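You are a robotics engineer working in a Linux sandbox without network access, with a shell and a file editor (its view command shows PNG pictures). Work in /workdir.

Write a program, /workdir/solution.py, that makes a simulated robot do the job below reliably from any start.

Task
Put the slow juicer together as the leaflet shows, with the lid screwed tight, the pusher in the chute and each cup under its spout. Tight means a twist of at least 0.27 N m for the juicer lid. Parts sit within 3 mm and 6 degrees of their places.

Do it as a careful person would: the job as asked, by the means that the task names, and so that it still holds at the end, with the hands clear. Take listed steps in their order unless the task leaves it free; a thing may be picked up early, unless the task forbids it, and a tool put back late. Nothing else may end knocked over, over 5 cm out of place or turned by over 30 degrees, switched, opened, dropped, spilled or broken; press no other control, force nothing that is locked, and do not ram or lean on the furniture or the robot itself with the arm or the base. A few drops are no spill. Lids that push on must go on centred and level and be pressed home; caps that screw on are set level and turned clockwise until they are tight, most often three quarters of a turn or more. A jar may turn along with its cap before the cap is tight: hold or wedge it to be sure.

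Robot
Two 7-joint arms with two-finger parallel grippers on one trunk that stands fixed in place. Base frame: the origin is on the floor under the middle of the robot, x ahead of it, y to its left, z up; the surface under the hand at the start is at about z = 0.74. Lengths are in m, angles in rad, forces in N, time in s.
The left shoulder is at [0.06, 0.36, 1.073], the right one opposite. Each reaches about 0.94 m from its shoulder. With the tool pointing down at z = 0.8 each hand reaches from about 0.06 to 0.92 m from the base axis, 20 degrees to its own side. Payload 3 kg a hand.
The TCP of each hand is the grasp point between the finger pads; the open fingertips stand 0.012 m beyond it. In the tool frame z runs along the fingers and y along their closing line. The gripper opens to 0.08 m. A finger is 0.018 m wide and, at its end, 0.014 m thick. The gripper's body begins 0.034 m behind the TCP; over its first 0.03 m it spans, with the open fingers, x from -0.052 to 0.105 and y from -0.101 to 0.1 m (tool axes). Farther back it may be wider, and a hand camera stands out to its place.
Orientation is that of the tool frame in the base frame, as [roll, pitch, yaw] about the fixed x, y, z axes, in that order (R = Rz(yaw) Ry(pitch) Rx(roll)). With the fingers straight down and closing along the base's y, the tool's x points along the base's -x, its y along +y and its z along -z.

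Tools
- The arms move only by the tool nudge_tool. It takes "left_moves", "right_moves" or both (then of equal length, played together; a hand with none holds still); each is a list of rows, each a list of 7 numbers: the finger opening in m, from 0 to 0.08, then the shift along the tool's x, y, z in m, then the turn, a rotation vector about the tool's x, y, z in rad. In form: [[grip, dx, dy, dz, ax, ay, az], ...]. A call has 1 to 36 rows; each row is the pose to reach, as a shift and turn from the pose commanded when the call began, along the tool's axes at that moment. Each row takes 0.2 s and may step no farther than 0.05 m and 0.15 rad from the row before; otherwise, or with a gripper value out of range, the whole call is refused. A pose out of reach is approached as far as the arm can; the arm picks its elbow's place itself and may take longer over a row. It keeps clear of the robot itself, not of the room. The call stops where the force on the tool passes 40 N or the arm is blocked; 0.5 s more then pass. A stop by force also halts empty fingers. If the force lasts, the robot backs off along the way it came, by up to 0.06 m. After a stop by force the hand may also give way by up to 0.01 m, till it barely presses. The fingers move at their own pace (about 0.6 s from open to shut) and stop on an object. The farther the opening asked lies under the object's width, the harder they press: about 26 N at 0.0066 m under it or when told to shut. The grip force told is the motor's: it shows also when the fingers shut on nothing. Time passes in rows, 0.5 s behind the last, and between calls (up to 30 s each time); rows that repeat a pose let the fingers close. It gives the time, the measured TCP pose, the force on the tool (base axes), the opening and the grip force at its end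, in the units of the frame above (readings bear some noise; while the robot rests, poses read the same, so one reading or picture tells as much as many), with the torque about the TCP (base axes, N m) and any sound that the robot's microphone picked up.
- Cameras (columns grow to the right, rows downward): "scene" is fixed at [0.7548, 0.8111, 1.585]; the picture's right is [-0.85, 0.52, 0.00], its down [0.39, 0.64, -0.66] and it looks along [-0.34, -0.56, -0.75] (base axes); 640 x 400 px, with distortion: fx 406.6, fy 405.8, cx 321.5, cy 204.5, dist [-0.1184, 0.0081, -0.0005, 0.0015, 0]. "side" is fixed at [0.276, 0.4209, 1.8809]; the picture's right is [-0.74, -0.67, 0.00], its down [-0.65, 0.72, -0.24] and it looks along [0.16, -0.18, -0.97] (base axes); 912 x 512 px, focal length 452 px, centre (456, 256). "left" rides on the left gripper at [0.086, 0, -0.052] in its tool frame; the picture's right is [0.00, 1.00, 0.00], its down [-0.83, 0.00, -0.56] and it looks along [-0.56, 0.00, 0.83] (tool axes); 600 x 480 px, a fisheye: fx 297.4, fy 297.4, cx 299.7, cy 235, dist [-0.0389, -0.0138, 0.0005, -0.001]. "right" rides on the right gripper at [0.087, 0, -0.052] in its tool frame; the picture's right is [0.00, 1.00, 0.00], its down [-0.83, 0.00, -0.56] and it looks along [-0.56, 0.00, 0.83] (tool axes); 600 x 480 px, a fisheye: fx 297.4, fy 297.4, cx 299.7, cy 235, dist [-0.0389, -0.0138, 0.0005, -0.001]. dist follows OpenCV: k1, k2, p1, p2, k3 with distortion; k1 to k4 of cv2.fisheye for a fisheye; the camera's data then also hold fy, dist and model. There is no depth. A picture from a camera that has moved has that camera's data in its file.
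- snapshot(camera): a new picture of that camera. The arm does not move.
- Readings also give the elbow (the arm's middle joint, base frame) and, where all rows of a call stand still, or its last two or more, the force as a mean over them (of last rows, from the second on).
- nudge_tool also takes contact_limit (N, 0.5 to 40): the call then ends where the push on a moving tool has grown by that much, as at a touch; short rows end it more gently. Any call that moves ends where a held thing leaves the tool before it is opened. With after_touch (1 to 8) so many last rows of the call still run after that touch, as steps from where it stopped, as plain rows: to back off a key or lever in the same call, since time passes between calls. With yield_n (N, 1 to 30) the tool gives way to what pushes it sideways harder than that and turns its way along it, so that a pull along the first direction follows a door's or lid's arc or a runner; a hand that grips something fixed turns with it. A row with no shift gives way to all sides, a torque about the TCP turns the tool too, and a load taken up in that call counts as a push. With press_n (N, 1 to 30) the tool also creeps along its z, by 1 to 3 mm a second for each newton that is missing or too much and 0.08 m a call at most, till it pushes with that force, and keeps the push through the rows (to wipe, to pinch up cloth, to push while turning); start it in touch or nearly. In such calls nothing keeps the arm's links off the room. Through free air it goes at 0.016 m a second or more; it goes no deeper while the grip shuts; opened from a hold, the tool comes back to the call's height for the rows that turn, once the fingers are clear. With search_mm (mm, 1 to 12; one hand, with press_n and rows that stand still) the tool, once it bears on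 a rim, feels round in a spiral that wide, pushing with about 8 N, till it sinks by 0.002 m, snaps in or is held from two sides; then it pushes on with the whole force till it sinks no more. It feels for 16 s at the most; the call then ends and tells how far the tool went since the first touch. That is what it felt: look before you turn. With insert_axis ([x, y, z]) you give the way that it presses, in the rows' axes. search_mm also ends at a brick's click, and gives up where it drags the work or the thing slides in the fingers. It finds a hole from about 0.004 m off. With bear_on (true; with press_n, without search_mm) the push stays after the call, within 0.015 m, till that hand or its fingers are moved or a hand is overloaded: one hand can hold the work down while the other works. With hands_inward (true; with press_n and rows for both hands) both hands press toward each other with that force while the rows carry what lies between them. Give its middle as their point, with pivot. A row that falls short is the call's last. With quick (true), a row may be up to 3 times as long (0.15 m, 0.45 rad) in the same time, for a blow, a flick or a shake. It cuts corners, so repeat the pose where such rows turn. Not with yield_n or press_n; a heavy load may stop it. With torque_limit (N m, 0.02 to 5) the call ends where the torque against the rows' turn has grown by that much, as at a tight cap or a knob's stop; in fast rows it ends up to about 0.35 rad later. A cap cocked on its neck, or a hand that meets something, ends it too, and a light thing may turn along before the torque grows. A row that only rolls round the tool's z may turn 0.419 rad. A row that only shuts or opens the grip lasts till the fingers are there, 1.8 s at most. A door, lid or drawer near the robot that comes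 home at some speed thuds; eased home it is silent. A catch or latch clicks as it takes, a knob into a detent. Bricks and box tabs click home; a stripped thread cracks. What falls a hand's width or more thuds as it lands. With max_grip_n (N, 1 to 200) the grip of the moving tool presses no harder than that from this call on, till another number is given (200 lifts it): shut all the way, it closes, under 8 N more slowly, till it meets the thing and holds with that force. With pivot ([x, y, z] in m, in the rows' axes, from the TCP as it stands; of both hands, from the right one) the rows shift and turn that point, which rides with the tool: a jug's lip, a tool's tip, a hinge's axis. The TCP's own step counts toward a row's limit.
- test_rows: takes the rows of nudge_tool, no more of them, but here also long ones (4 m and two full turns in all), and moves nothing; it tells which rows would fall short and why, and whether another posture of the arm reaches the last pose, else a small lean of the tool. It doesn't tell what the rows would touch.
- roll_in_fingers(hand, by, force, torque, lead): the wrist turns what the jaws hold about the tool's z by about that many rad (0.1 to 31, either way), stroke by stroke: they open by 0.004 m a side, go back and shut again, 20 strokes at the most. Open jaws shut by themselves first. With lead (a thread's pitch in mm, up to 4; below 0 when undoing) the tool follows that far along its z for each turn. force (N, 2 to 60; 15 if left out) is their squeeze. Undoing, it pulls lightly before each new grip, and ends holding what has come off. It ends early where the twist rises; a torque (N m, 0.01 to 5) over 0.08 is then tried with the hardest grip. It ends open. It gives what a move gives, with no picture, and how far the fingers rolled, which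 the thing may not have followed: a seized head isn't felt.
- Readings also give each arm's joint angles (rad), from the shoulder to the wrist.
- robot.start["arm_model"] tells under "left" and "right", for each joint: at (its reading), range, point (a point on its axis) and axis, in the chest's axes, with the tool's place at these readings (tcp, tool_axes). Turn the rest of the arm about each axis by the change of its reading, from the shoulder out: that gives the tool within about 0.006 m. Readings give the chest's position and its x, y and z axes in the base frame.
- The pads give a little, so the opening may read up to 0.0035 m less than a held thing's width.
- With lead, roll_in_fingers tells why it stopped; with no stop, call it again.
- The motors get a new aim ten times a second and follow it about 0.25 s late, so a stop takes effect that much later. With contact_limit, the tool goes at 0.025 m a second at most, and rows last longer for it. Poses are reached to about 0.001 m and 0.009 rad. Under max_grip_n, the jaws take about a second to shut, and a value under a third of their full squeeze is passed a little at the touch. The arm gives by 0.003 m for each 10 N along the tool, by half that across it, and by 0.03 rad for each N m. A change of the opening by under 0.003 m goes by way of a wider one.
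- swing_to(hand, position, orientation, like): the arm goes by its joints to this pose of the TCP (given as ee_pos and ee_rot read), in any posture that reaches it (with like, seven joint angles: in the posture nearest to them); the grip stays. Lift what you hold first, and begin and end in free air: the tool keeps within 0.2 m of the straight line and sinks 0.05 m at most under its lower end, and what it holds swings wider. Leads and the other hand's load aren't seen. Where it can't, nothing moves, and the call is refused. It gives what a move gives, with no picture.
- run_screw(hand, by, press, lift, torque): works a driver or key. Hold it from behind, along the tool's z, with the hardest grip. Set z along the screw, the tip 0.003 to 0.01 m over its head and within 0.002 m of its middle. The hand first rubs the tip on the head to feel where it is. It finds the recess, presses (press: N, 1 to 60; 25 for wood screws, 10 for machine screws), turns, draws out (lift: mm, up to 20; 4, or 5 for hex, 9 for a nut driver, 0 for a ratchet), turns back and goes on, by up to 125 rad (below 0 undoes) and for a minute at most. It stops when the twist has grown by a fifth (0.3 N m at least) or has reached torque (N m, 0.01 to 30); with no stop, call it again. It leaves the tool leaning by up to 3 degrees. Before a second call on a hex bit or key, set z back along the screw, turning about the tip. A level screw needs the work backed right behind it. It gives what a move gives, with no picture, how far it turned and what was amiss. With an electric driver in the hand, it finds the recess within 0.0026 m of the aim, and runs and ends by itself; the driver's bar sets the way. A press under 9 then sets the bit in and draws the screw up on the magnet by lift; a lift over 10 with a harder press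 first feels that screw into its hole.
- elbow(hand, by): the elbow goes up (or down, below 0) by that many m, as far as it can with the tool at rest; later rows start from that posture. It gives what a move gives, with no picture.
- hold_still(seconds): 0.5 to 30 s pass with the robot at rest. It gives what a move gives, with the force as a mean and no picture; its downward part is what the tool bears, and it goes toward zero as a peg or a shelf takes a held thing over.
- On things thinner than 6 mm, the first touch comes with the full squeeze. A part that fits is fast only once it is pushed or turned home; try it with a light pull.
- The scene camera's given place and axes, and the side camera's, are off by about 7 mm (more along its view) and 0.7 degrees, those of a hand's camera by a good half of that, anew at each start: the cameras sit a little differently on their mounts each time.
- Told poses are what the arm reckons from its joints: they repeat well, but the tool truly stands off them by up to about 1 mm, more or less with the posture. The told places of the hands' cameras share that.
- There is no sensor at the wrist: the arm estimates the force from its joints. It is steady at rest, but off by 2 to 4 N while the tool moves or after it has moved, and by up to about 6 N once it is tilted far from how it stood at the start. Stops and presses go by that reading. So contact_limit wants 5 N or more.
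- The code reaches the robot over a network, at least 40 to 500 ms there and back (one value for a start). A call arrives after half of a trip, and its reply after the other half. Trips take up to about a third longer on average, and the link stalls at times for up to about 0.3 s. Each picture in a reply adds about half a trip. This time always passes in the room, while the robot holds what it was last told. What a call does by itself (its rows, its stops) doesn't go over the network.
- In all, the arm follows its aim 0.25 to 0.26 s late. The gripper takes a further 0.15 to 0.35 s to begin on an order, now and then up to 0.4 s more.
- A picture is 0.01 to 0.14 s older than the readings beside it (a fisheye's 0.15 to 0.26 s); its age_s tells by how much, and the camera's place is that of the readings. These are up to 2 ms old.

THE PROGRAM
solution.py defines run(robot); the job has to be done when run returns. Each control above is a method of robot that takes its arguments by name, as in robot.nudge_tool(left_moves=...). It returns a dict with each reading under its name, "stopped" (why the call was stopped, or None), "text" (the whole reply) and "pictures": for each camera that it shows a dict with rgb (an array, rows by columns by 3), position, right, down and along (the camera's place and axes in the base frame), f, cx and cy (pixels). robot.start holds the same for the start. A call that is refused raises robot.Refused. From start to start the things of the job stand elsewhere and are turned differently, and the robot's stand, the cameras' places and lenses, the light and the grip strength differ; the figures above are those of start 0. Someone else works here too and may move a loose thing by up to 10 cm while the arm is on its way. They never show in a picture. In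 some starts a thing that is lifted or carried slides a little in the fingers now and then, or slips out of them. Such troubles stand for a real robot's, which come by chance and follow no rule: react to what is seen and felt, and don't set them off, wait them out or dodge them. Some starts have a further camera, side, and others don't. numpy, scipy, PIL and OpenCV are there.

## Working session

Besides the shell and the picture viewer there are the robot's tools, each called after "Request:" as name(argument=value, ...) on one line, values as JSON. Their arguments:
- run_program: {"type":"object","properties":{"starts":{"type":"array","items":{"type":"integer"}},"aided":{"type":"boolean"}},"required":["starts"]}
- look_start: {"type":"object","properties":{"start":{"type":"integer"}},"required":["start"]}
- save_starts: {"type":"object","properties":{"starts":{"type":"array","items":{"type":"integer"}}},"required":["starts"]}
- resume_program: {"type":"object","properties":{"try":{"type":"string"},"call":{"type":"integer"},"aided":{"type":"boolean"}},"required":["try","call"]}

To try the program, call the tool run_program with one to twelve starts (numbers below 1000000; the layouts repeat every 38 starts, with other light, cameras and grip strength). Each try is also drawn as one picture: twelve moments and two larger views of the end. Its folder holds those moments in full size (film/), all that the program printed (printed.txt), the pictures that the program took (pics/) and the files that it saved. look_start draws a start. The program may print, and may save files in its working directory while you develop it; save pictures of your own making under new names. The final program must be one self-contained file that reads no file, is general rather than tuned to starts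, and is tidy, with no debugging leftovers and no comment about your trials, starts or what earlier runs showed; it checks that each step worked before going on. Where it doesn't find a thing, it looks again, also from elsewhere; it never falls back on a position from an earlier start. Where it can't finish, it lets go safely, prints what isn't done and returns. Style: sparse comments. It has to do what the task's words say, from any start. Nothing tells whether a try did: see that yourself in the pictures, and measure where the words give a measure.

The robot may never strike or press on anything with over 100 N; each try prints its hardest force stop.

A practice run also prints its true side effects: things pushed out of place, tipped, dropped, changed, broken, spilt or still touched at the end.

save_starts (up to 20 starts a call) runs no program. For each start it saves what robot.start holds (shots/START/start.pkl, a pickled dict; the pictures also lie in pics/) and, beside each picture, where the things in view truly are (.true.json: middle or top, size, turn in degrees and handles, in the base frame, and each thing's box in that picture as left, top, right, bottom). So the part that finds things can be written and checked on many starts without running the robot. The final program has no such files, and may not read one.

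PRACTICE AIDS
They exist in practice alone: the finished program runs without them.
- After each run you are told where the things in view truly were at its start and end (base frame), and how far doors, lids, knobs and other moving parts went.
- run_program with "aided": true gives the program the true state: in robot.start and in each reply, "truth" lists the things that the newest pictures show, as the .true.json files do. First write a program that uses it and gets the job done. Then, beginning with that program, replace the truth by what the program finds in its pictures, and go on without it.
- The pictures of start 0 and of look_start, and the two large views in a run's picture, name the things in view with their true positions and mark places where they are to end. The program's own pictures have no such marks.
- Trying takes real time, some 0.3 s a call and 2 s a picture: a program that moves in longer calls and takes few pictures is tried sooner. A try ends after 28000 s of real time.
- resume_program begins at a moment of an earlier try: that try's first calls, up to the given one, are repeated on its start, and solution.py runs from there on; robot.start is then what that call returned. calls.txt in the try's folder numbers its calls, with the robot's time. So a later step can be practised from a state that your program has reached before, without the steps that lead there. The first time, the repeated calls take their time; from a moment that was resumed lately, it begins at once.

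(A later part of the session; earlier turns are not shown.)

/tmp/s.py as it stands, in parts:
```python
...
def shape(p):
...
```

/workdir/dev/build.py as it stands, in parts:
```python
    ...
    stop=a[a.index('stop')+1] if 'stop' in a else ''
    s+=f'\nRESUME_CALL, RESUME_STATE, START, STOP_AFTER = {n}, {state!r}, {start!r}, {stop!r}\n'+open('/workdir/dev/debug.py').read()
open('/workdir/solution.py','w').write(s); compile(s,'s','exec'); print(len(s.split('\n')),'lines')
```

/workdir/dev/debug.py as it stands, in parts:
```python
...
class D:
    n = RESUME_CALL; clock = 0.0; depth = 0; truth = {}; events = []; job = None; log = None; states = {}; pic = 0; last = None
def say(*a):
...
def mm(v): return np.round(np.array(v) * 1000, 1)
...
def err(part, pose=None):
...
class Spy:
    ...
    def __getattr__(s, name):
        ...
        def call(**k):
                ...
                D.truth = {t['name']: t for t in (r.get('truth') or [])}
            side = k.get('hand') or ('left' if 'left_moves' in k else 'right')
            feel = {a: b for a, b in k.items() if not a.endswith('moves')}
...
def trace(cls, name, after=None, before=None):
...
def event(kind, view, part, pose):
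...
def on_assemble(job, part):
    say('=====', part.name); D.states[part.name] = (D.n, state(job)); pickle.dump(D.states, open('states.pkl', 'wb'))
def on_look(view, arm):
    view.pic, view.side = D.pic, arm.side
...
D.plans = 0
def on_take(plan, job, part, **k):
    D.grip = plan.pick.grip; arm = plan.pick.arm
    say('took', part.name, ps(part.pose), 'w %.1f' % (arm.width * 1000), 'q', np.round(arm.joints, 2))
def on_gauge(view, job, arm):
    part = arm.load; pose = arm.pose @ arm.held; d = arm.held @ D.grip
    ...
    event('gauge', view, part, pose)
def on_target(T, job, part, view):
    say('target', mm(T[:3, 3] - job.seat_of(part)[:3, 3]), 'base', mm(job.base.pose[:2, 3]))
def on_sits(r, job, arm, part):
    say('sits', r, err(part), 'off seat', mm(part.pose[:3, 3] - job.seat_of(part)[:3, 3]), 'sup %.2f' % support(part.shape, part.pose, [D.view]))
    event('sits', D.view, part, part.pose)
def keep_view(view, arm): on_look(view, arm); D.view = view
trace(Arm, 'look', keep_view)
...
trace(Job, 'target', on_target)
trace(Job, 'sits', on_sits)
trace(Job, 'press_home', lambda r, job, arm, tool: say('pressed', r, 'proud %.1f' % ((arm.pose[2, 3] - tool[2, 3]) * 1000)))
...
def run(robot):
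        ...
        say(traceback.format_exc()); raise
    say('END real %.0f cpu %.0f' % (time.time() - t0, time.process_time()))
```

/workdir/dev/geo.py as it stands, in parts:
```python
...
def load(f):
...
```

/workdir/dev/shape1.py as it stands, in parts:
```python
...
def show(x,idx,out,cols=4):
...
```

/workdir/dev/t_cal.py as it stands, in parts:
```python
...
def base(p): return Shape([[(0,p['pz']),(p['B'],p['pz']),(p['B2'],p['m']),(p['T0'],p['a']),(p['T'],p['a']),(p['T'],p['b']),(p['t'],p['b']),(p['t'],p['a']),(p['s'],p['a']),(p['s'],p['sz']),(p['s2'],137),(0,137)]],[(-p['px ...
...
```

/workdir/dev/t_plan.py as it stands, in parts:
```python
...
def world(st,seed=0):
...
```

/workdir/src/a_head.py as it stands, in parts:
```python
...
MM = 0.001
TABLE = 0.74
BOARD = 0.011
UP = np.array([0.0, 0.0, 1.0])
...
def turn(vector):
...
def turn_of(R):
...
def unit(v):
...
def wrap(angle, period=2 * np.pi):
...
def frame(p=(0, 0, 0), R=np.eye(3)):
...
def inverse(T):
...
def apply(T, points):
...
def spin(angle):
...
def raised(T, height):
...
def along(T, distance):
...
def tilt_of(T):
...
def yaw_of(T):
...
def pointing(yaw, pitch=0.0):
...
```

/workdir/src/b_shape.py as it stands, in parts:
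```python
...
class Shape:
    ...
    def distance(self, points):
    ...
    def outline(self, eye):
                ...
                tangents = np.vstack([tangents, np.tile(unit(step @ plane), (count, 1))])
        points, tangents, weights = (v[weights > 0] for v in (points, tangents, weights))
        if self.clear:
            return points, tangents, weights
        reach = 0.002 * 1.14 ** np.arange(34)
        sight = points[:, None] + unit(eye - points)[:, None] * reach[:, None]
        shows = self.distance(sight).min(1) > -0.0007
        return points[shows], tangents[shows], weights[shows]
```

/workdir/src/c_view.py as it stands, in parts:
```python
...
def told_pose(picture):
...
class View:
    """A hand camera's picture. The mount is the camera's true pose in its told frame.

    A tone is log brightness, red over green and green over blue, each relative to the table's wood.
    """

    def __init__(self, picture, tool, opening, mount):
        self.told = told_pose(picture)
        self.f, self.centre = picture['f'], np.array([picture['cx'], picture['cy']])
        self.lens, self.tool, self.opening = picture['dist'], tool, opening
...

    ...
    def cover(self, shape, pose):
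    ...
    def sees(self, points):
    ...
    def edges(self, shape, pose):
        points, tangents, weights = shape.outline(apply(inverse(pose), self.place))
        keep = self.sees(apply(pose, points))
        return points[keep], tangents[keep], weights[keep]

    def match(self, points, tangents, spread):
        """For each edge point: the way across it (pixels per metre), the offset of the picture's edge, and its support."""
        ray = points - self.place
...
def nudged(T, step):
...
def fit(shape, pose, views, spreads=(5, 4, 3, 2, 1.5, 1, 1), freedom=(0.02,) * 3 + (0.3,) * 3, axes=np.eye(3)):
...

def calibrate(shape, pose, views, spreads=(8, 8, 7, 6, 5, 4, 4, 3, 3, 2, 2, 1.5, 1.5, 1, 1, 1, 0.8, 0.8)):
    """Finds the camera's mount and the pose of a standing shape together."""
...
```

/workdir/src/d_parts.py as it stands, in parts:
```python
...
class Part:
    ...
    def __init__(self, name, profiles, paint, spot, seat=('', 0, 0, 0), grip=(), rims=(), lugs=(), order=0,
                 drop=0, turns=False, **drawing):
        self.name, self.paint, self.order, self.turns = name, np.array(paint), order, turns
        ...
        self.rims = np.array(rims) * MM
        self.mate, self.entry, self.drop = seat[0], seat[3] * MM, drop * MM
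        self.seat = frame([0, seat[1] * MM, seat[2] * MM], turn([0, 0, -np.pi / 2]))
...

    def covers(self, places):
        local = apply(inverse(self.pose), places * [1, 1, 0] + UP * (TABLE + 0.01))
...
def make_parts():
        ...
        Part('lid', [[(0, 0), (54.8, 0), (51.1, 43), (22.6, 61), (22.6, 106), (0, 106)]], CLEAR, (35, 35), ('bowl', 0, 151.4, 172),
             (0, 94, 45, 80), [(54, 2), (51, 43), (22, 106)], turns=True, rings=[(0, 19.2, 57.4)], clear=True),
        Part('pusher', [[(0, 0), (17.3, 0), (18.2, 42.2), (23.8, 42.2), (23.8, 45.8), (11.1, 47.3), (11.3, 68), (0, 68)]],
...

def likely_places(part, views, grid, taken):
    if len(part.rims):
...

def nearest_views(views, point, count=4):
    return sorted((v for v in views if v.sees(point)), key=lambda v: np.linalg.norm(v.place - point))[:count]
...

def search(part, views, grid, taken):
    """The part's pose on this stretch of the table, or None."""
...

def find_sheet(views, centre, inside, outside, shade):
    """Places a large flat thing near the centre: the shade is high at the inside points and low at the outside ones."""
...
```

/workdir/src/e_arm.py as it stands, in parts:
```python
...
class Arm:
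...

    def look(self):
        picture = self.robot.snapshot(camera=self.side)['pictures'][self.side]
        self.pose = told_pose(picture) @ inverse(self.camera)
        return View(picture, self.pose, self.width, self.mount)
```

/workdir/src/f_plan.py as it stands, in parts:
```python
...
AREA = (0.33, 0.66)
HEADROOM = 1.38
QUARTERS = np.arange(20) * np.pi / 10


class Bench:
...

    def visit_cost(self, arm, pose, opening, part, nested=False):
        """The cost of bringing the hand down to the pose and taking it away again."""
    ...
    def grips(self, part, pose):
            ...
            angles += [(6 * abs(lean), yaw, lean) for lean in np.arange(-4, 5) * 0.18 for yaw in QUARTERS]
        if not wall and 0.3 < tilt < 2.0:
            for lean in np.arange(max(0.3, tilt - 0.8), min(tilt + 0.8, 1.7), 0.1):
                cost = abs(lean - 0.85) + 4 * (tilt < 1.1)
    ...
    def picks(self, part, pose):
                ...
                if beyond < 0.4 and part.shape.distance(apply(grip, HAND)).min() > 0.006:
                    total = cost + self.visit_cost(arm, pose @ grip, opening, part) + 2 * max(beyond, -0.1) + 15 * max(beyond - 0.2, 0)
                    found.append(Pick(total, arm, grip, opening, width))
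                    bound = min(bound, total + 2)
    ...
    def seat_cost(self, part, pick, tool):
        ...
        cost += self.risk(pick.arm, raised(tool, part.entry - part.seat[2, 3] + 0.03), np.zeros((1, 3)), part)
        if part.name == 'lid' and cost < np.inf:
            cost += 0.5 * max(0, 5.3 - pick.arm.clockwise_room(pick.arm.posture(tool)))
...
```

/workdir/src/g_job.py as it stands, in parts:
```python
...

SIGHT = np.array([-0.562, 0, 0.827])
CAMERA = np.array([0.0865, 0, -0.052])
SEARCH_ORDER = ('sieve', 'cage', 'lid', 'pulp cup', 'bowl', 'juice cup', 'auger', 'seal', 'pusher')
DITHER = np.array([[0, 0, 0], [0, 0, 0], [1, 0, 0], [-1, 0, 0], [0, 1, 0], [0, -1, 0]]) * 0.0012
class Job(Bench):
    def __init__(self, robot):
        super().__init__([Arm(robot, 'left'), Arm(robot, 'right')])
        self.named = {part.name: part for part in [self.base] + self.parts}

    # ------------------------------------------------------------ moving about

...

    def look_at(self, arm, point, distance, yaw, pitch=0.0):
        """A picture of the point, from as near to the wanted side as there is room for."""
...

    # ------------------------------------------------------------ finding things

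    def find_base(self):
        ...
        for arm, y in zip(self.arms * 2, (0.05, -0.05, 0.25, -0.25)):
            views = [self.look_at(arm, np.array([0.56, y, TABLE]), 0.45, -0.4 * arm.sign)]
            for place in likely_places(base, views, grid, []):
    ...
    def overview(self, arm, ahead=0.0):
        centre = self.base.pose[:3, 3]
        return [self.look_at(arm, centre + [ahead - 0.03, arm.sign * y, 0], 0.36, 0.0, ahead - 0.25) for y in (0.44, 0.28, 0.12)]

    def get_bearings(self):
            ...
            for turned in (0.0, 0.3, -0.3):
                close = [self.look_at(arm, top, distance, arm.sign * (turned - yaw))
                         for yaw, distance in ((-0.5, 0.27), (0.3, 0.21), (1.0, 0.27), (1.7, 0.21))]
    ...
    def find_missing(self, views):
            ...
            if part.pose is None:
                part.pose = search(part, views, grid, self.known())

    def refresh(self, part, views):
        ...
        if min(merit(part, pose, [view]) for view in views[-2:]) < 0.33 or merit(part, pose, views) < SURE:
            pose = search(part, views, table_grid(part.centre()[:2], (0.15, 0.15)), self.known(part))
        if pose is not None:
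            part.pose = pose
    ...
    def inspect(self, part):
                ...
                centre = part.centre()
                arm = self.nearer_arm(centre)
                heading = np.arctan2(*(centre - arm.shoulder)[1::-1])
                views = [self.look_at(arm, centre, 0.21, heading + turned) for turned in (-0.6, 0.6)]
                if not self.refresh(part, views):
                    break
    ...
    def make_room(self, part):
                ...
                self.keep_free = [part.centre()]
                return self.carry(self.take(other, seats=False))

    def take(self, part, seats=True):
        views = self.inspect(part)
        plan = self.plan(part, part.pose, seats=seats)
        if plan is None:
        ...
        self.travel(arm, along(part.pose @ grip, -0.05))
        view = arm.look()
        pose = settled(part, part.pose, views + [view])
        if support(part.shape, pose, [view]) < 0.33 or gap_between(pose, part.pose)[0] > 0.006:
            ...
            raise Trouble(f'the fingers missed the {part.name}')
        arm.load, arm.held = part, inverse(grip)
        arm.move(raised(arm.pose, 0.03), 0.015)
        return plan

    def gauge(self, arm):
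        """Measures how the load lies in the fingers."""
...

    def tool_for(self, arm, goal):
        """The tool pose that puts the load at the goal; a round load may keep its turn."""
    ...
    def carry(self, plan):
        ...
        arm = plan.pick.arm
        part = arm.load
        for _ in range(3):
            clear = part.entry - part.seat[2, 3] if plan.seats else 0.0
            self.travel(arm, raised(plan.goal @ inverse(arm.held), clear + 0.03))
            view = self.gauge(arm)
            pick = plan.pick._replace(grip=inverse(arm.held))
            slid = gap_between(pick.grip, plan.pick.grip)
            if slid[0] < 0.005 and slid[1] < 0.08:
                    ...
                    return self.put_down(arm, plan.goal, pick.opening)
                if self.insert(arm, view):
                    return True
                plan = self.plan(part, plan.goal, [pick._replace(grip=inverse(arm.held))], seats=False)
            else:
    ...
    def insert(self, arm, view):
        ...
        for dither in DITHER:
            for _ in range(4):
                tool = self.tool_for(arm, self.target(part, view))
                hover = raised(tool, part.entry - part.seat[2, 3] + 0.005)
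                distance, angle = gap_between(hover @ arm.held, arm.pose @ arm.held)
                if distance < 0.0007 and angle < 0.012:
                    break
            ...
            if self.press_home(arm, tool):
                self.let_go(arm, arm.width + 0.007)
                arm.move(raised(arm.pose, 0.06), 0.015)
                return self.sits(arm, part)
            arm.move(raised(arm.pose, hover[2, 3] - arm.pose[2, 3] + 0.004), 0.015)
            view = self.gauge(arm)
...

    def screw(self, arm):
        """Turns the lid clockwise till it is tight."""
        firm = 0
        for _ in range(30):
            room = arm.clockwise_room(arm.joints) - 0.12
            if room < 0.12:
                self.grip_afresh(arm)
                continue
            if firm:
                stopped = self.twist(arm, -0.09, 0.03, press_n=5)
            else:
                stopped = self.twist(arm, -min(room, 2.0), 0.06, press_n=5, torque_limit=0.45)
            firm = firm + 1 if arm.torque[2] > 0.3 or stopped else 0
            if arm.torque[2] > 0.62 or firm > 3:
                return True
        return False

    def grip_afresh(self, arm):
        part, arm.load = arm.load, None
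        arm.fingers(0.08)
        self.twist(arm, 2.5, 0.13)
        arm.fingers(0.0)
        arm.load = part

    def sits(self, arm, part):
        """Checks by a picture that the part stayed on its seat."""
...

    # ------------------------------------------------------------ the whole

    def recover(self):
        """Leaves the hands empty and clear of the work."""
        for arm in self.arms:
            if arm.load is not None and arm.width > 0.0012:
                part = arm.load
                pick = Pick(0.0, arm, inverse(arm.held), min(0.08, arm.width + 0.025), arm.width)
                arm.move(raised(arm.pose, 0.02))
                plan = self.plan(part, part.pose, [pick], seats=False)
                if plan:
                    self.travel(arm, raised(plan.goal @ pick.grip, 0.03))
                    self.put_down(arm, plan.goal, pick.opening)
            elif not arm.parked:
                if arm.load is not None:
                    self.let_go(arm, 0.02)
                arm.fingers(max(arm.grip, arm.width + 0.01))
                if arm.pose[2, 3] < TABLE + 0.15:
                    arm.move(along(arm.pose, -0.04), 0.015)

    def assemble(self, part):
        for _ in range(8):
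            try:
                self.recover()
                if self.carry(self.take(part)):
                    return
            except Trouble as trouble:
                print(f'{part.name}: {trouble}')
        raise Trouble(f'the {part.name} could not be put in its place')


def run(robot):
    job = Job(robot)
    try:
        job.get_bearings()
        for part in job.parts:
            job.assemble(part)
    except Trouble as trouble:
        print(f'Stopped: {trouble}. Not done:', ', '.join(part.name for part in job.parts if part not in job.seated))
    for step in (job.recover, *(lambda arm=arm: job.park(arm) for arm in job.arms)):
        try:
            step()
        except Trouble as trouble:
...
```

```bash
cd /workdir && cp -r src src_v1 && python3 - <<'E'
import re
def sub(path, old, new, count=1):
    s=open(path).read(); assert old in s, (path, old[:60]); open(path,'w').write(s.replace(old,new,count))
# ---- shapes: sphere tracing
sub('src/b_shape.py','''        points, tangents, weights = (v[weights > 0] for v in (points, tangents, weights))
        if self.clear:
            return points, tangents, weights
        reach = 0.002 * 1.14 ** np.arange(34)
        sight = points[:, None] + unit(eye - points)[:, None] * reach[:, None]
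        shows = self.distance(sight).min(1) > -0.0007
        return points[shows], tangents[shows], weights[shows]
''','''        points, tangents, weights = (v[weights > 0] for v in (points, tangents, weights))
        shows = ~self.hides(points, eye)
        return points[shows], tangents[shows], weights[shows]

    def hides(self, points, eye):
        hidden, left = np.zeros(len(points), bool), np.arange(0 if self.clear else len(points))
        way, gone = unit(points - eye), np.linalg.norm(points - eye, axis=1) - 0.002
        for _ in range(30):
            if len(left):
                d = self.distance(eye + way[left] * gone[left, None])
                hidden[left], gone[left] = d < -0.0007, gone[left] - np.maximum(d, 0.0012)
                left = left[~hidden[left] & (gone[left] > 0)]
        return hidden
''')
sub('src/c_view.py','''    def __init__(self, picture, tool, opening, mount):
        self.told = told_pose(picture)
''','''    def __init__(self, picture, tool, opening, mount, screens=()):
        self.told, self.screens = told_pose(picture), screens
''')
sub('src/c_view.py','''The mount is the camera's true pose in its told frame.
''','''The mount is the camera's true pose in its told frame; screens are things that may hide others.
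''')
sub('src/c_view.py','''        keep = self.sees(apply(pose, points))
        return''','''        keep = self.sees(apply(pose, points))
        for screen in self.screens:
            if screen.shape is not shape and screen.pose is not None:
                keep &= ~screen.shape.hides(apply(inverse(screen.pose) @ pose, points), apply(inverse(screen.pose), self.place))
        return''')
sub('src/e_arm.py','''    def look(self):''','''    def look(self, screens):''')
sub('src/e_arm.py','''self.width, self.mount)''','''self.width, self.mount, screens)''')
# ---- search
s=open('src/d_parts.py').read()
a=s.index('    def covers(self'); b=s.index('\n\nCLEAR =')
s=s[:a]+'''    def covers(self, places, height):
        local = apply(inverse(self.pose), places * [1, 1, 0] + UP * (TABLE + height))
        return (self.shape.distance(local) < 0.012) | (np.linalg.norm((places - self.centre())[..., :2], axis=-1) < self.shape.radius)
'''+s[b:]
a=s.index('def likely_places'); b=s.index('def nearest_views')
s=s[:a]+'''def likely_places(part, views, grid, taken, fallen=False):
    if len(part.rims) and not fallen:
        heat = np.max([sum(rim_map(views, grid + UP * (z + lift), r) for r, z in part.rims) for lift in (0, BOARD)], 0)
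    else:
        height = min(part.shape.radius, part.shape.height) if fallen else part.spots[0, 2]
        heat = mean_over(views, grid + UP * (height + 0.003), lambda tones: likeness(tones, part.paint))
        size = part.shape.radius / 0.005
        heat = cv2.GaussianBlur(heat, (0, 0), size) - 0.7 * cv2.GaussianBlur(heat, (0, 0), 2.5 * size)
    for other in taken:
        heat[other.covers(grid, 0.03 if fallen else 0.01)] = 0
    places = []
    while len(places) < 5 and heat.max() > max([0.02] + [0.4 * h for h, _ in places]):
        place = grid[np.unravel_index(heat.argmax(), heat.shape)]
        places.append((heat.max(), place))
        heat[np.linalg.norm(grid - place, axis=-1) < 0.04] = 0
    return [place for _, place in places]


'''+s[b:]
a=s.index('def search('); b=s.index('def find_sheet')
s=s[:a]+'''def guesses(part, views, grid, taken):
    """Sets of poses to start from: standing, leaning on a board's edge, fallen."""
    for place in likely_places(part, views, grid, taken):
        yield [*attitudes(part, place, 0.0, 1)]
        yield [*attitudes(part, place, np.arcsin(min(0.55, 0.009 / part.shape.radius)), 6)]
    for place in likely_places(part, views, grid, taken, fallen=True):
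        yield [*attitudes(part, place, 0.0, 1), *attitudes(part, place, 1.5, 12)]


def search(part, views, levels):
    """The part's pose on one of these levels (a grid and the things that stand on it), or None."""
    best = (SURE, None, None)
    for starts, taken in ((starts, taken) for grid, taken in levels for starts in guesses(part, views, grid, taken)):
        near = nearest_views(views, part.centre(starts[0]))
        score, pose = best_fit(part, starts, near)
        if score > best[0] and not any(other.covers(part.centre(pose), 0.03) for other in taken):
            best = (score, pose, near)
        if best[0] > 0.6:
            break
    _, pose, near = best
    return None if pose is None else settled(part, with_yaw(part, pose, near), near)


'''+s[b:]
open('src/d_parts.py','w').write(s)
E
cat dev/t_find.py
```

```text
from util import *
exec(src('d'))
from t_cal import sets
from lay import things
TN={'base':'slow juicer base','bowl':'juicer bowl','juice cup':'juice cup','pulp cup':'pulp cup','cage':'wiper cage','sieve':'sieve basket','seal':'shaft seal','lid':'juicer lid','pusher':'pusher','auger':'auger'}
par,mounts=pickle.load(open('dev/joint.pkl','rb')); SETS=sets(); ims=[]
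for j in range(0,12,2):
    st,_,b,_,T=SETS[j]; V=[]; parts=make_parts(); base=make_base(); T={**things(st),**T}
    for k in (j,j+1):
        W=SETS[k][3]; o=[]
        for sub in ([2,3,4,5,6,7,8],[1,2,3,5,7],[1,2,4,6,8],[1,2,3,7]):
            pose,m=calibrate(base.shape,frame(b),[W[i] for i in sub]); c=cam_in_tool(SETS[k][1],st); q=apply(inverse(c),np.array([0,0,0.05]))
            o.append(np.round(c[:3,:3]@(apply(m,q)-apply(mounts[k],q))*1000,1))
        print('cal',*o)
        for v in W: v.mount(mounts[k])
        V+=W[:3]
    base.pose=pose
    grid=table_grid(b[:2]+[0.02,-0.04],(0.32,0.64)); print('start',st,end=': '); taken=[base]; t0=time.time()
    for i in (5,4,7,1,2,0,6,3,8):
        p=parts[i]; p.pose=P=search(p,V,grid,taken); t=T.get(TN[p.name])
        if P is None: print(p.name,'NONE',end=' | '); continue
        taken.append(p)
        print('%s %.2f d%.0f t%.0f/%d'%(p.name,merit(p,P,nearest_views(V,p.centre())),np.linalg.norm(p.centre(P)-t['centre'])*1000,np.degrees(tilt_of(P)),t['tilt']),end=' | ')
    print('%.1fs'%(time.time()-t0)); t0=time.time()
    items=[]
    for y,n in ((0.3,'juicer basket board'),(-0.3,'juicer lid board')):
        P=find_board(V,b+[0,y,0]); items.append((BOARD_SHAPE,P)); print('   board',vec(P)[[0,1,5]],T.get(n,{}).get('centre'),np.radians(T.get(n,{'yaw':0})['yaw']+90).round(3))
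    P=find_leaflet(V,b+[0.2,0,0]); t=T.get('slow juicer leaflet'); print('   leaflet',apply(P,np.array([0.1635,0,0])),np.degrees(np.arctan2(-P[0,1],P[1,1]))-90,t and (t['centre'],t['yaw']),'%.1fs'%(time.time()-t0))
    ims.append(overlay(V[2],items+[(Shape(boxes=[(0,327,-210,210,-1,0)],pitch=8),P)],size=600,whole=True))
mont(ims,3,'v/a.png')
```

```bash
cd /workdir && python3 - <<'E'
def sub(path, old, new, count=1):
    s=open(path).read(); assert old in s, (path, old[:60]); open(path,'w').write(s.replace(old,new,count))
def between(path, a, b, new):
    s=open(path).read(); i=s.index(a); j=s.index(b,i) if b else len(s); open(path,'w').write(s[:i]+new+s[j:])
sub('src/c_view.py','''def calibrate(''','''def follow(shape, expected, others, view, margin, freedom, axes=np.eye(3)):
    """Support and pose of the fit near the expected pose, or of one farther off that is better by the margin."""
    poses = [fit(shape, expected, [view], (3, 2, 1.5, 1, 1), freedom, axes)]
    poses += [fit(shape, pose, [view], (10, 8, 6, 4, 3, 2, 1.5, 1, 1), freedom, axes) for pose in [expected] + others]
    scores = np.array([support(shape, pose, [view]) for pose in poses])
    best = scores.argmax() if scores.max() > scores[0] + margin else 0
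    return scores[best], poses[best]


def calibrate(''')
f='src/f_plan.py'
sub(f,'''        if not wall and 0.3 < tilt < 2.0:
            for lean in np.arange(max(0.3, tilt - 0.8), min(tilt + 0.8, 1.7), 0.1):''','''        if 0.3 < tilt < 2.2:
            for lean in np.arange(max(0.3, tilt - 1.0), min(tilt + 0.8, 1.0 if wall else 1.7), 0.1):''')
sub(f,'''                    total = cost + self.visit_cost(arm, pose @ grip, opening, part) + 2 * max(beyond, -0.1) + 15 * max(beyond - 0.2, 0)
''','''                    total = cost + 2 * max(beyond, -0.1) + 15 * max(beyond - 0.2, 0)
                    total += self.visit_cost(arm, pose @ grip, opening, part, nested=pose[2, 3] > TABLE + 0.08)
''')
sub(f,'''        if part.name == 'lid' and cost < np.inf:''','''        cost += 1.5 * self.base.shape.hides(part.seat[None, :3, 3] + part.shape.middle, apply(inverse(self.base.pose) @ tool, CAMERA))[0]
        if part.name == 'lid' and cost < np.inf:''')
sub(f,'''HEADROOM = 1.38
''','''HEADROOM = 1.38
SIGHT = np.array([-0.562, 0, 0.827])
CAMERA = np.array([0.0865, 0, -0.052])
''')
sub(f,'''    def visit_cost(''','''    def viewpoint(self, arm, point, distance, yaw, pitch):
        """A tool pose from which the camera sees the point, as near to the wanted one as there is room for; or None."""
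        tips = finger_points(0.08)
        offers = [(abs(turned) + 2 * abs(tipped) + 8 * back, pointing(yaw + turned, pitch + tipped), distance + back)
                  for turned in (0, 0.4, -0.4, 0.8, -0.8, 1.4, -1.4) for tipped in (0, 0.25, -0.25, 0.5, -0.5, -0.75)
                  for back in (0, 0.04, 0.08, 0.14)]
        for _, R, away in sorted(offers, key=lambda offer: offer[0]):
            pose = frame(point - R @ (SIGHT * away + CAMERA), R)
            if apply(pose, tips)[:, 2].min() > TABLE + 0.135 and self.risk(arm, pose, tips) < 0.15:
                return pose
        return None

    def visit_cost(''')
g='src/g_job.py'
sub(g,'''SIGHT = np.array([-0.562, 0, 0.827])
CAMERA = np.array([0.0865, 0, -0.052])
''','')
between(g,'    def look_at(','    # ------------------------------------------------------------ finding things','''    def look(self, arm):
        return arm.look([self.base] + self.seated)

    def look_at(self, arms, point, distance, yaw, pitch=0.0):
        for arm in arms:
            pose = self.viewpoint(arm, point, distance, yaw, pitch)
            if pose is not None:
                arm.grip = 0.08
                self.travel(arm, pose)
                return self.look(arm)
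        raise Trouble('there is no room to look')

''')
sub(g,'self.look_at(arm, np.array([0.56','self.look_at([arm], np.array([0.56')
sub(g,'self.look_at(arm, centre + [ahead','self.look_at([arm], centre + [ahead')
sub(g,'self.look_at(arm, top,','self.look_at([arm], top,')
sub(g,'search(part, views, grid, self.known())','search(part, views, [(grid, self.known())])')
sub(g,'''            pose = search(part, views, table_grid(part.centre()[:2], (0.15, 0.15)), self.known(part))
''','''            levels, seat = [(table_grid(part.centre()[:2], (0.16, 0.16)), self.known(part))], self.seat_of(part)[:3, 3]
            if part.pose[2, 3] > TABLE + 0.05:
                levels += [(table_grid(seat[:2], (0.07, 0.07)) + UP * z, []) for z in (seat[2] - TABLE, part.entry - 0.01)]
            pose = search(part, views, levels)
''')
sub(g,'''                arm = self.nearer_arm(centre)
                heading = np.arctan2(*(centre - arm.shoulder)[1::-1])
                views = [self.look_at(arm, centre, 0.21, heading + turned) for turned in (-0.6, 0.6)]
''','''                arms = sorted(self.arms, key=lambda arm: np.linalg.norm(arm.shoulder - centre))
                heading = np.arctan2(*(centre - arms[0].shoulder)[1::-1])
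                views = [self.look_at(arms, centre, 0.21, heading + turned) for turned in (-0.6, 0.6)]
''')
sub(g,'''                return self.carry(self.take(other, seats=False))

    def take(self, part, seats=True):
        views = self.inspect(part)
''','''                return self.carry(self.take(other, self.inspect(other), seats=False))

    def take(self, part, views, seats=True):
''')
sub(g,'''        view = arm.look()
        pose = settled(''','''        view = self.look(arm)
        pose = settled(''')
sub(g,'''        arm.load, arm.held = part, inverse(grip)
        arm.move(raised(arm.pose, 0.03), 0.015)
        return plan
''','''        arm.load, arm.held = part, inverse(grip)
        return plan
''')
between(g,'    def gauge(','    def tool_for','''    def gauge(self, arm, nested=False):
        """Measures how the load lies in the fingers. Among the other parts little of it may show."""
        part, view = arm.load, self.look(arm)
        slides = [arm.pose @ frame([0, 0, z], turn([0, a, 0])) @ arm.held for z in (0.006, -0.003) for a in (0, 0.15, -0.15, 0.4, -0.4)]
        score, pose = follow(part.shape, arm.pose @ arm.held, slides, view, 0.18 if nested else 0.03,
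                             (0.002, 0.001, 0.004, 0.02, 0.15, 0.08), arm.pose[:3, :3])
        if score > 0.3:
            arm.held = inverse(arm.pose) @ pose
        elif not nested:
            raise Trouble(f'the {part.name} does not show in the fingers')
        view.cover(part.shape, pose)
        return view

''')
sub(g,'''        part = arm.load
        for _ in range(3):
            clear''','''        part = arm.load
        arm.move(raised(arm.pose, 0.03), 0.015)
        for _ in range(3):
            clear''')
sub(g,'''                if self.insert(arm, view):
                    return True
''','''                if self.insert(arm, view):
                    return self.release(arm)
''')
sub(g,'''            for _ in range(4):
                tool = self.tool_for''','''            for _ in range(3):
                tool = self.tool_for''')
sub(g,'if distance < 0.0007 and angle < 0.012:','if distance < 0.0009 and angle < 0.02:')
sub(g,'''                self.let_go(arm, arm.width + 0.007)
                arm.move(raised(arm.pose, 0.06), 0.015)
                return self.sits(arm, part)
''','''                return True
''')
sub(g,'''        self.gauge(arm)
        pose = arm.pose @ arm.held
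        if tilt_of(pose) > 0.2 or''','''        self.gauge(arm, nested=True)
        pose = arm.pose @ arm.held
        if tilt_of(pose) > 0.2 or''')
between(g,'    def screw(','    def grip_afresh','''    def screw(self, arm):
        """Turns the lid clockwise till it is tight. A lid that binds before it has sunk is cocked, and is undone."""
        firm, start = 0, arm.joints[6]
        for _ in range(30):
            room = arm.clockwise_room(arm.joints) - 0.12
            if room < 0.12:
                self.grip_afresh(arm)
                continue
            if firm:
                stopped = self.twist(arm, -0.06, 0.03, press_n=5)
            else:
                stopped = self.twist(arm, -min(room, 2.0), 0.06, press_n=5, torque_limit=0.45)
            firm = firm + 1 if arm.torque[2] > 0.3 or stopped else 0
            if arm.torque[2] > 0.65 or firm > 5:
                break
        if firm and (arm.pose @ arm.held)[2, 3] < self.seat_of(arm.load)[2, 3] - arm.load.sink / 2:
            self.tight = True
            return True
        self.twist(arm, max(0.2, arm.sign * (start - arm.joints[6])) + 0.15, 0.06, press_n=2)
        return False

''')
between(g,'    def sits(','    # ------------------------------------------------------------ the whole','''    def release(self, arm):
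        """Lets go, backs off and checks by a picture that the part stayed on its seat."""
        part = arm.load
        self.let_go(arm, arm.width + 0.007)
        arm.move(raised(arm.pose, 0.06), 0.015)
        seat = frame([*part.pose[:2, 3], self.seat_of(part)[2, 3] - part.sink]) @ spin(yaw_of(part.pose))
        perches = [nudged(seat, np.r_[0, 0, 0.008, tilt]) for tilt in 0.18 * np.array([[0, 0, 0], [1, 0, 0], [-1, 0, 0], [0, 1, 0], [0, -1, 0]])]
        score, part.pose = follow(part.shape, seat, perches, self.look(arm), 0.18, (0.002, 0.002, 0.001, 0.02, 0.02, 0.03))
        return score > 0.28 and self.in_place(part)

    def in_place(self, part, play=0.003):
        off = inverse(raised(self.seat_of(part), -part.sink)) @ part.pose
        turned = wrap(yaw_of(off), 2 * np.pi / part.order) if part.order else 0.0
        return np.hypot(*off[:2, 3]) < 0.003 and abs(off[2, 3]) < play and max(tilt_of(off), abs(turned)) < 0.1

''')
between(g,'    def recover(','def run(','''    def recover(self):
        """Leaves the hands empty and clear of the work."""
        for arm in self.arms:
            part = arm.load
            if part is not None and arm.width < 0.0012:
                self.let_go(arm, 0.02)
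                seat, below = self.seat_of(part), frame([*part.centre()[:2], TABLE])
                over_seat = gap_between(below, frame([*seat[:2, 3], TABLE]))[0] < 0.08
                part.pose = raised(seat, part.entry - part.seat[2, 3]) if over_seat else below
            elif part is not None and part.sink and arm.pose[2, 3] < self.seat_of(part)[2, 3] + part.grip[1] + 0.003 and \\
                    gap_between(arm.pose @ arm.held, self.seat_of(part))[0] < 0.008:
                self.release(arm)
            elif part is not None:
                pick = Pick(0.0, arm, inverse(arm.held), min(0.08, arm.width + 0.025), arm.width)
                arm.move(raised(arm.pose, 0.02))
                plan = self.plan(part, part.pose, [pick], seats=False)
                goal = plan.goal if plan else part.pose
                self.travel(arm, raised(goal @ pick.grip, 0.03))
                self.put_down(arm, goal, pick.opening)
            elif not arm.parked and arm.pose[2, 3] < TABLE + 0.13:
                arm.fingers(max(arm.grip, arm.width + 0.01))
                arm.move(along(arm.pose, -0.04), 0.015)

    def attempt(self, part):
        self.recover()
        views = self.inspect(part)
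        if self.in_place(part) and (self.tight or not part.sink):
            return True
        if part.sink and self.in_place(part, 0.007):
            arm = self.take(part, views).pick.arm
            if self.screw(arm):
                return self.release(arm)
            raise Trouble('the lid would not tighten')
        return self.carry(self.take(part, views))

    def assemble(self, part):
        for _ in range(10):
            try:
                if self.attempt(part):
                    return self.seated.append(part)
            except Trouble as trouble:
                print(f'{part.name}: {trouble}')
                if part.pose is None:
                    break
        raise Trouble(f'the {part.name} could not be put in its place')


''')
sub(g,'''for part in [self.base] + self.parts}
''','''for part in [self.base] + self.parts}
        self.tight = False
''')
d='src/d_parts.py'
sub(d,'drop=0, turns=False,','drop=0, sink=0, turns=False,')
sub(d,'self.mate, self.entry, self.drop = seat[0], seat[3] * MM, drop * MM','self.mate, self.entry, self.drop, self.sink = seat[0], seat[3] * MM, drop * MM, sink * MM')
sub(d,'(22, 106)], turns=True,','(22, 106)], sink=4.4, turns=True,')
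E
python3 - <<'E'
p='/workdir/dev/debug.py'; s=open(p).read()
s=s.replace("""            side = k.get('hand') or""","""            if name != 'snapshot':
                D.calls.append((D.n, name, k, {a: b for a, b in r.items() if a not in ('pictures', 'truth', 'text')}))
            side = k.get('hand') or""")
s=s.replace("pic = 0; last = None","pic = 0; last = None; calls = []; scores = []")
s=s.replace("def on_look(view, arm):","def on_look(view, arm, *a):").replace("def keep_view(view, arm):","def keep_view(view, arm, *a):")
s=s.replace("def on_take(plan, job, part, **k):","def on_take(plan, job, part, *a, **k):")
a=s.index('def on_gauge'); b=s.index('def on_target')
s=s[:a]+'''def follow(shape, expected, others, view, margin, freedom, axes=np.eye(3)):
    poses = [fit(shape, expected, [view], (3, 2, 1.5, 1, 1), freedom, axes)]
    poses += [fit(shape, pose, [view], (10, 8, 6, 4, 3, 2, 1.5, 1, 1), freedom, axes) for pose in [expected] + others]
    scores = np.array([support(shape, pose, [view]) for pose in poses])
    best = scores.argmax() if scores.max() > scores[0] + margin else 0
    D.scores = 's0 %.2f max %.2f k%d' % (scores[0], scores.max(), best)
    return scores[best], poses[best]
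def on_gauge(view, job, arm, nested=False):
    part = arm.load; pose = arm.pose @ arm.held; d = arm.held @ D.grip
    say('gaugeN' if nested else 'gauge', err(part, pose), 'slid', mm(apply(arm.held, D.grip[:3, 3])), mm(turn_of(d[:3, :3])).round(), D.scores, 'w %.1f' % (arm.width * 1000))
    event('gauge', view, part, pose)
'''+s[b:]
a=s.index('def on_sits'); b=s.index('def keep_view')
s=s[:a]+'''def on_sits(r, job, arm):
    part = D.part
    say('sits', r, err(part), 'off seat', mm(part.pose[:3, 3] - job.seat_of(part)[:3, 3]), D.scores)
    event('sits', D.view, part, part.pose)
'''+s[b:]
s=s.replace("trace(Job, 'sits', on_sits)","trace(Job, 'release', on_sits)")
s=s.replace("    say('=====', part.name);","    D.part = part; say('=====', part.name);")
s=s.replace("say('target', mm(T[:3, 3] - job.seat_of(part)[:3, 3]), 'base', mm(job.base.pose[:2, 3]))","say('target', mm(T[:2, 3]), 'base', mm(job.base.pose[:2, 3]))")
s=s.replace("    say('END real","    pickle.dump(D.calls, open('calls.pkl', 'wb'))\n    say('END real")
open(p,'w').write(s)
p='/workdir/dev/t_find.py'; s=open(p).read(); s=s.replace('search(p,V,grid,taken)','search(p,V,[(grid,taken)])'); open(p,'w').write(s)
E
cd /workdir && python3 dev/build.py && time python3 dev/t_find.py 2>&1 | grep "^start\|Error\|File" | cut -c1-330; cat dev/t_plan.py
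```

```text
1451 lines
start 0: sieve 0.61 d1 t0/0 | cage 0.63 d2 t0/0 | lid 0.61 d1 t0/0 | pulp cup 0.74 d1 t16/16 | bowl 0.56 d1 t0/0 | juice cup 0.60 d1 t0/0 | auger 0.55 d2 t0/0 | seal 0.69 d1 t0/0 | pusher 0.66 d1 t0/0 | 8.9s
start 1: sieve 0.69 d2 t0/0 | cage 0.64 d3 t12/11 | lid 0.61 d2 t0/0 | pulp cup 0.71 d2 t0/0 | bowl 0.51 d2 t0/0 | juice cup 0.71 d2 t0/0 | auger 0.60 d4 t83/83 | seal 0.69 d2 t0/0 | pusher 0.56 d1 t0/0 | 11.3s
start 6: sieve 0.70 d1 t0/0 | cage 0.70 d2 t12/12 | lid 0.59 d2 t0/0 | pulp cup 0.75 d2 t0/0 | bowl 0.63 d2 t0/0 | juice cup 0.72 d2 t0/0 | auger 0.57 d2 t0/0 | seal 0.72 d3 t0/0 | pusher 0.65 d3 t82/82 | 9.5s
start 9: sieve 0.67 d1 t0/0 | cage 0.62 d2 t0/0 | lid 0.61 d1 t0/0 | pulp cup 0.78 d2 t0/0 | bowl 0.61 d1 t0/0 | juice cup 0.80 d1 t0/0 | auger 0.65 d1 t83/83 | seal 0.74 d1 t0/0 | pusher 0.63 d2 t0/0 | 6.3s
start 10: sieve 0.74 d1 t0/0 | cage 0.72 d1 t0/0 | lid 0.68 d1 t0/0 | pulp cup 0.83 d1 t0/0 | bowl 0.64 d1 t0/0 | juice cup 0.71 d0 t0/0 | auger 0.61 d1 t0/0 | seal 0.65 d1 t28/27 | pusher 0.69 d1 t0/0 | 5.2s
start 13: sieve 0.70 d2 t0/0 | cage 0.73 d1 t0/0 | lid 0.62 d1 t0/0 | pulp cup 0.74 d1 t0/0 | bowl 0.61 d2 t0/0 | juice cup 0.74 d2 t0/0 | auger 0.60 d2 t0/0 | seal 0.68 d2 t49/47 | pusher 0.70 d2 t0/0 | 4.8s
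from util import *
exec(src('d','e','f','g'))
from lay import things
TN={'base':'slow juicer base','bowl':'juicer bowl','juice cup':'juice cup','pulp cup':'pulp cup','cage':'wiper cage','sieve':'sieve basket','seal':'shaft seal','lid':'juicer lid','pusher':'pusher','auger':'auger'}
class Rob:
    Refused=KeyError
    def __init__(s,st): s.start=pickle.load(open(f'/workdir/shots/{st}/start.pkl','rb'))
def world(st,seed=0):
    rng=np.random.default_rng(seed); T=things(st); J=Job(Rob(st)); b=np.array([*T['slow juicer base']['centre'][:2],0.74]); J.base.pose=frame(b)
    J.boards=[Thing(BOARD_SHAPE,frame([*t['centre'][:2],.74])@spin(np.radians(t['yaw']+90))) for n,t in T.items() if 'board' in n]
    t=T.get('slow juicer leaflet',dict(centre=b+[.28,0,0],yaw=-90)); J.leaflets=[Thing(LEAFLET_SHAPE,frame([*t['centre'][:2],.74])@spin(np.radians(t['yaw']+90))@frame([-.0965,0,0],turn([0,-.94,0])))]
    for p in J.parts:
        t=T.get(TN[p.name])
        if t is None: continue
        c=np.array(t['centre']); a=rng.uniform(0,7)
        if t['tilt']<60:
            B=min(J.boards,key=lambda B:np.linalg.norm(B.pose[:3,3]-c)); l=apply(inverse(B.pose),c); k=np.argmax(abs(l[:2])-[.15,.13]); d=B.pose[:3,k]*np.sign(l[k]); a=np.arctan2(d[1],d[0])
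        p.pose=frame(c,turn(np.radians(t['tilt'])*np.array([-np.sin(a),np.cos(a),0])))@spin(np.radians(t['yaw']))@frame(-p.shape.middle)
        if t['tilt']<1: p.pose[2,3]=.74+.011*(t['foot_top_z'][0]>.745)
    return J
def desc(T): return '%4.0f/%2.0f'%(np.degrees(yaw_of(T@frame(R=DOWN))),180-np.degrees(tilt_of(T)))
if __name__=='__main__':
  for st in map(int,sys.argv[1:]):
    J=world(st); print(st,end=': '); t0=time.time()
    for p in J.parts:
        for k in range(4):
            if p.pose is None: p.pose=J.seat_of(p); break
            P=J.plan(p,p.pose)
            if P is None: print('**NONE**',p.name,end=' | '); p.pose=J.seat_of(p); break
            print(p.name[:5],P.pick.arm.side[0],'%.1f'%P.cost,desc(p.pose@P.pick.grip),'' if P.seats else 'RELAY',end=' | '); p.pose=P.goal
            if 0.1<tilt_of(p.pose)<1.1: p.pose=frame([*p.centre()[:2],.74+.011*(p.centre()[2]>.762)])
            if P.seats: break
        J.seated.append(p)
    print('%.0fs'%(time.time()-t0),flush=True)
real	1m23.444s
user	1m22.618s
sys	0m1.828s
```

```bash
cd /workdir && python3 - <<'E'
def sub(path, old, new, count=1):
    s=open(path).read(); assert old in s, (path, old[:60]); open(path,'w').write(s.replace(old,new,count))
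def between(path, a, b, new):
    s=open(path).read(); i=s.index(a); j=s.index(b,i) if b else len(s); open(path,'w').write(s[:i]+new+s[j:])
g='src/g_job.py'
between(g,"            elif part is not None and part.sink","                self.release(arm)","            elif part is not None and self.in_place(part, arm.pose @ arm.held, 0.007):\n")
between(g,"        if self.in_place(part) and (self.tight","    def assemble(",'''        if self.in_place(part, part.pose) and (self.tight or not part.sink):
            return True
        plan = self.take(part, views)
        if part.sink and self.in_place(part, part.pose, 0.007) and self.screw(plan.pick.arm):
            return self.release(plan.pick.arm)
        return self.carry(plan)

''')
sub(g,"score > 0.28 and self.in_place(part)","score > 0.28 and self.in_place(part, part.pose)")
sub(g,"def in_place(self, part, play=0.003):","def in_place(self, part, pose, play=0.003):")
sub(g,"-part.sink)) @ part.pose\n        turned","-part.sink)) @ pose\n        turned")
E
cat > dev/t_look.py <<'E'
from t_plan import *
J=world(13)
for x in np.arange(0.22,0.92,0.08):
    row=''
    for y in np.arange(-0.62,0.56,0.08):
        c=np.array([x,y+J.base.pose[1,3],0.75]); arms=sorted(J.arms,key=lambda a:np.linalg.norm(a.shoulder-c)); h=np.arctan2(*(c-arms[0].shoulder)[1::-1]); P=[]
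        for t in (-.6,.6):
            for a in arms:
                p=J.viewpoint(a,c,0.21,h+t,0.0)
                if p is not None: P.append(apply(p,CAMERA)-c); break
        row+=' %3.0f/%2.0f'%(np.degrees(np.arccos(np.clip(unit(P[0])@unit(P[1]),-1,1))),100*max(map(np.linalg.norm,P))) if len(P)==2 else '   --%d '%len(P)
    print('%.2f'%x,row)
print(J.base.pose[:3,3])
E
python3 dev/build.py; python3 dev/t_look.py & python3 dev/t_plan.py 1 6 10 13 19; wait
```

```text
1448 lines
0.22   26/29   1/25   6/29  10/25  10/25  10/25   6/25   6/25  22/25  22/25   6/25   6/29  10/25  10/25  13/35
0.30    6/25  22/25   6/25   6/25   6/25   6/25   6/25  22/25  37/25  37/25  22/25   6/25   6/25   6/25   6/25
0.38   13/25  37/25  22/25  22/25  22/25  22/25  22/25  37/25  37/25  37/25  37/25  22/25  22/25  22/25  22/25
0.46   13/25  37/25  37/25  37/25  37/25  37/25  37/25  37/25  37/25  37/25  37/25  37/25  37/25  37/25  37/25
0.54   13/29  37/25  37/25  37/25  37/25  37/25  37/25  37/29  37/25  37/25  37/25  37/25  37/25  37/25  37/25
0.62   13/29  37/25  37/25  37/25  37/25  37/25  37/25  37/25  37/25  37/25  37/25  37/25  37/25  37/25  37/25
0.70   13/29  37/25  37/25  37/25  37/25  37/25  37/25  37/25  37/25  37/25  37/25  37/25  37/25  37/25  37/25
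0.78    6/25  37/25  37/25  37/25  37/25  37/25  37/25  37/25  37/29  37/25  37/25  37/25  37/25  37/25  37/25
0.86   13/35  37/25  37/25  37/25  25/29  37/29  25/29  25/29  25/35  25/29  37/29  37/29  37/29  37/25  37/25
[ 0.515 -0.05   0.74 ]
1: juice l 0.7  -37/ 0  | pulp  r 0.5    8/ 0  | bowl l 1.5  -47/ 0  | seal r 4.3   30/ 0  | cage l -0.0  -82/11  | sieve l -0.1  -89/ 0  | auger r 1.3   63/ 0 RELAY | auger r 0.1   44/ 0  | lid r 0.1   45/ 0  | pushe r -0.1   32/ 0  | 10s
6: juice r 2.7   44/ 0  | pulp  r 1.0   63/ 0  | bowl l 1.5  -75/ 0  | seal r 4.7    7/ 0  | cage l 0.0  -31/12  | sieve l -0.1  -64/ 0  | auger r -0.0   30/ 0  | lid r 0.1   65/ 0  | pushe r 0.9   38/23 RELAY | pushe r 0.1   30/ 0  | 11s
10: juice r 2.4   46/ 0  | pulp  r 2.8    3/21  | bowl l 1.6   22/ 0  | seal l 7.1 -178/27  | cage l 2.2   14/21  | sieve r -0.0   44/ 0  | auger r -0.0   29/ 0  | lid r 0.1   57/ 0  | pushe r 2.1  -26/21  | 9s
13: juice l 1.3 -142/ 0  | pulp  r 0.7   26/ 0  | bowl l 1.5    2/ 0  | seal l 7.6 -179/47  | cage l 1.1  -30/10  | sieve l -0.1  -80/ 0  | auger r -0.0   25/ 0  | lid r 0.1   56/ 0  | pushe r 2.1  -36/21  | 10s
19: juice l 1.0  -94/ 0  | pulp  r 0.5   24/ 0  | bowl l 1.5  -35/ 0  | seal r 5.5   76/ 0  | cage l -0.1 -114/ 0  | sieve l 0.1 -156/ 0  | auger r -0.0   19/ 0  | lid r 0.2    7/ 7  | pushe r 3.3  -20/31  | 10s
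```

```bash
cd /workdir && python3 - <<'E'
def sub(path, old, new, count=1):
    s=open(path).read(); assert old in s, (path, old[:60]); open(path,'w').write(s.replace(old,new,count))
f='src/f_plan.py'; g='src/g_job.py'
sub(f,'''    def viewpoint(self, arm, point, distance, yaw, pitch):
        """A tool pose from which the camera sees the point, as near to the wanted one as there is room for; or None."""
''','''    def viewpoint(self, arm, point, distance, yaw, pitch, unlike):
        """A tool pose for a picture of the point: as near to the wanted one as there is room for, and unlike these views."""
        def sameness(R):
            return sum(max(0, 0.55 - np.linalg.norm(R @ SIGHT - view.pose[:3, 2])) for view in unlike)

''')
sub(f,"key=lambda offer: offer[0]):\n            pose = frame(point","key=lambda offer: offer[0] + 5 * sameness(offer[1])):\n            pose = frame(point")
sub(g,"def look_at(self, arms, point, distance, yaw, pitch=0.0):","def look_at(self, arms, point, distance, yaw, pitch=0.0, unlike=()):")
sub(g,"self.viewpoint(arm, point, distance, yaw, pitch)","self.viewpoint(arm, point, distance, yaw, pitch, unlike)")
sub(g,"""                views = [self.look_at(arms, centre, 0.21, heading + turned) for turned in (-0.6, 0.6)]
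""","""                views = [self.look_at(arms, centre, 0.21, heading - 0.6)]
                views.append(self.look_at(arms, centre, 0.21, heading + 0.6, unlike=views))
""")
sub('dev/t_look.py',"p=J.viewpoint(a,c,0.21,h+t,0.0)","p=J.viewpoint(a,c,0.21,h+t,0.0,V)")
sub('dev/t_look.py',"P.append(apply(p,CAMERA)-c); break","P.append(apply(p,CAMERA)-c); V.append(Thing(0,frame(R=np.c_[[0,0,0],[0,0,0],p[:3,:3]@SIGHT]))); break")
sub('dev/t_look.py',"P=[]","P=[]; V=[]")
E
python3 dev/build.py; python3 dev/t_look.py | head -4
```

```text
1452 lines
0.22   40/35  14/25  12/29  41/35  55/35  41/35  53/29  51/35  46/25  46/29   6/25  68/35  55/35  55/35  55/35
0.30   31/25  28/25   6/25  53/29  53/29  53/29  51/35  46/29  37/25  37/25  28/25   6/25   6/25   6/25   6/25
0.38   25/35  37/25  46/29  28/25  22/25  28/25  46/25  37/25  37/25  37/25  37/25  46/25  28/25  22/25  28/25
0.46   31/25  37/25  37/25  37/25  37/25  37/25  37/25  37/25  37/25  37/25  37/25  37/25  37/25  37/25  37/25
```

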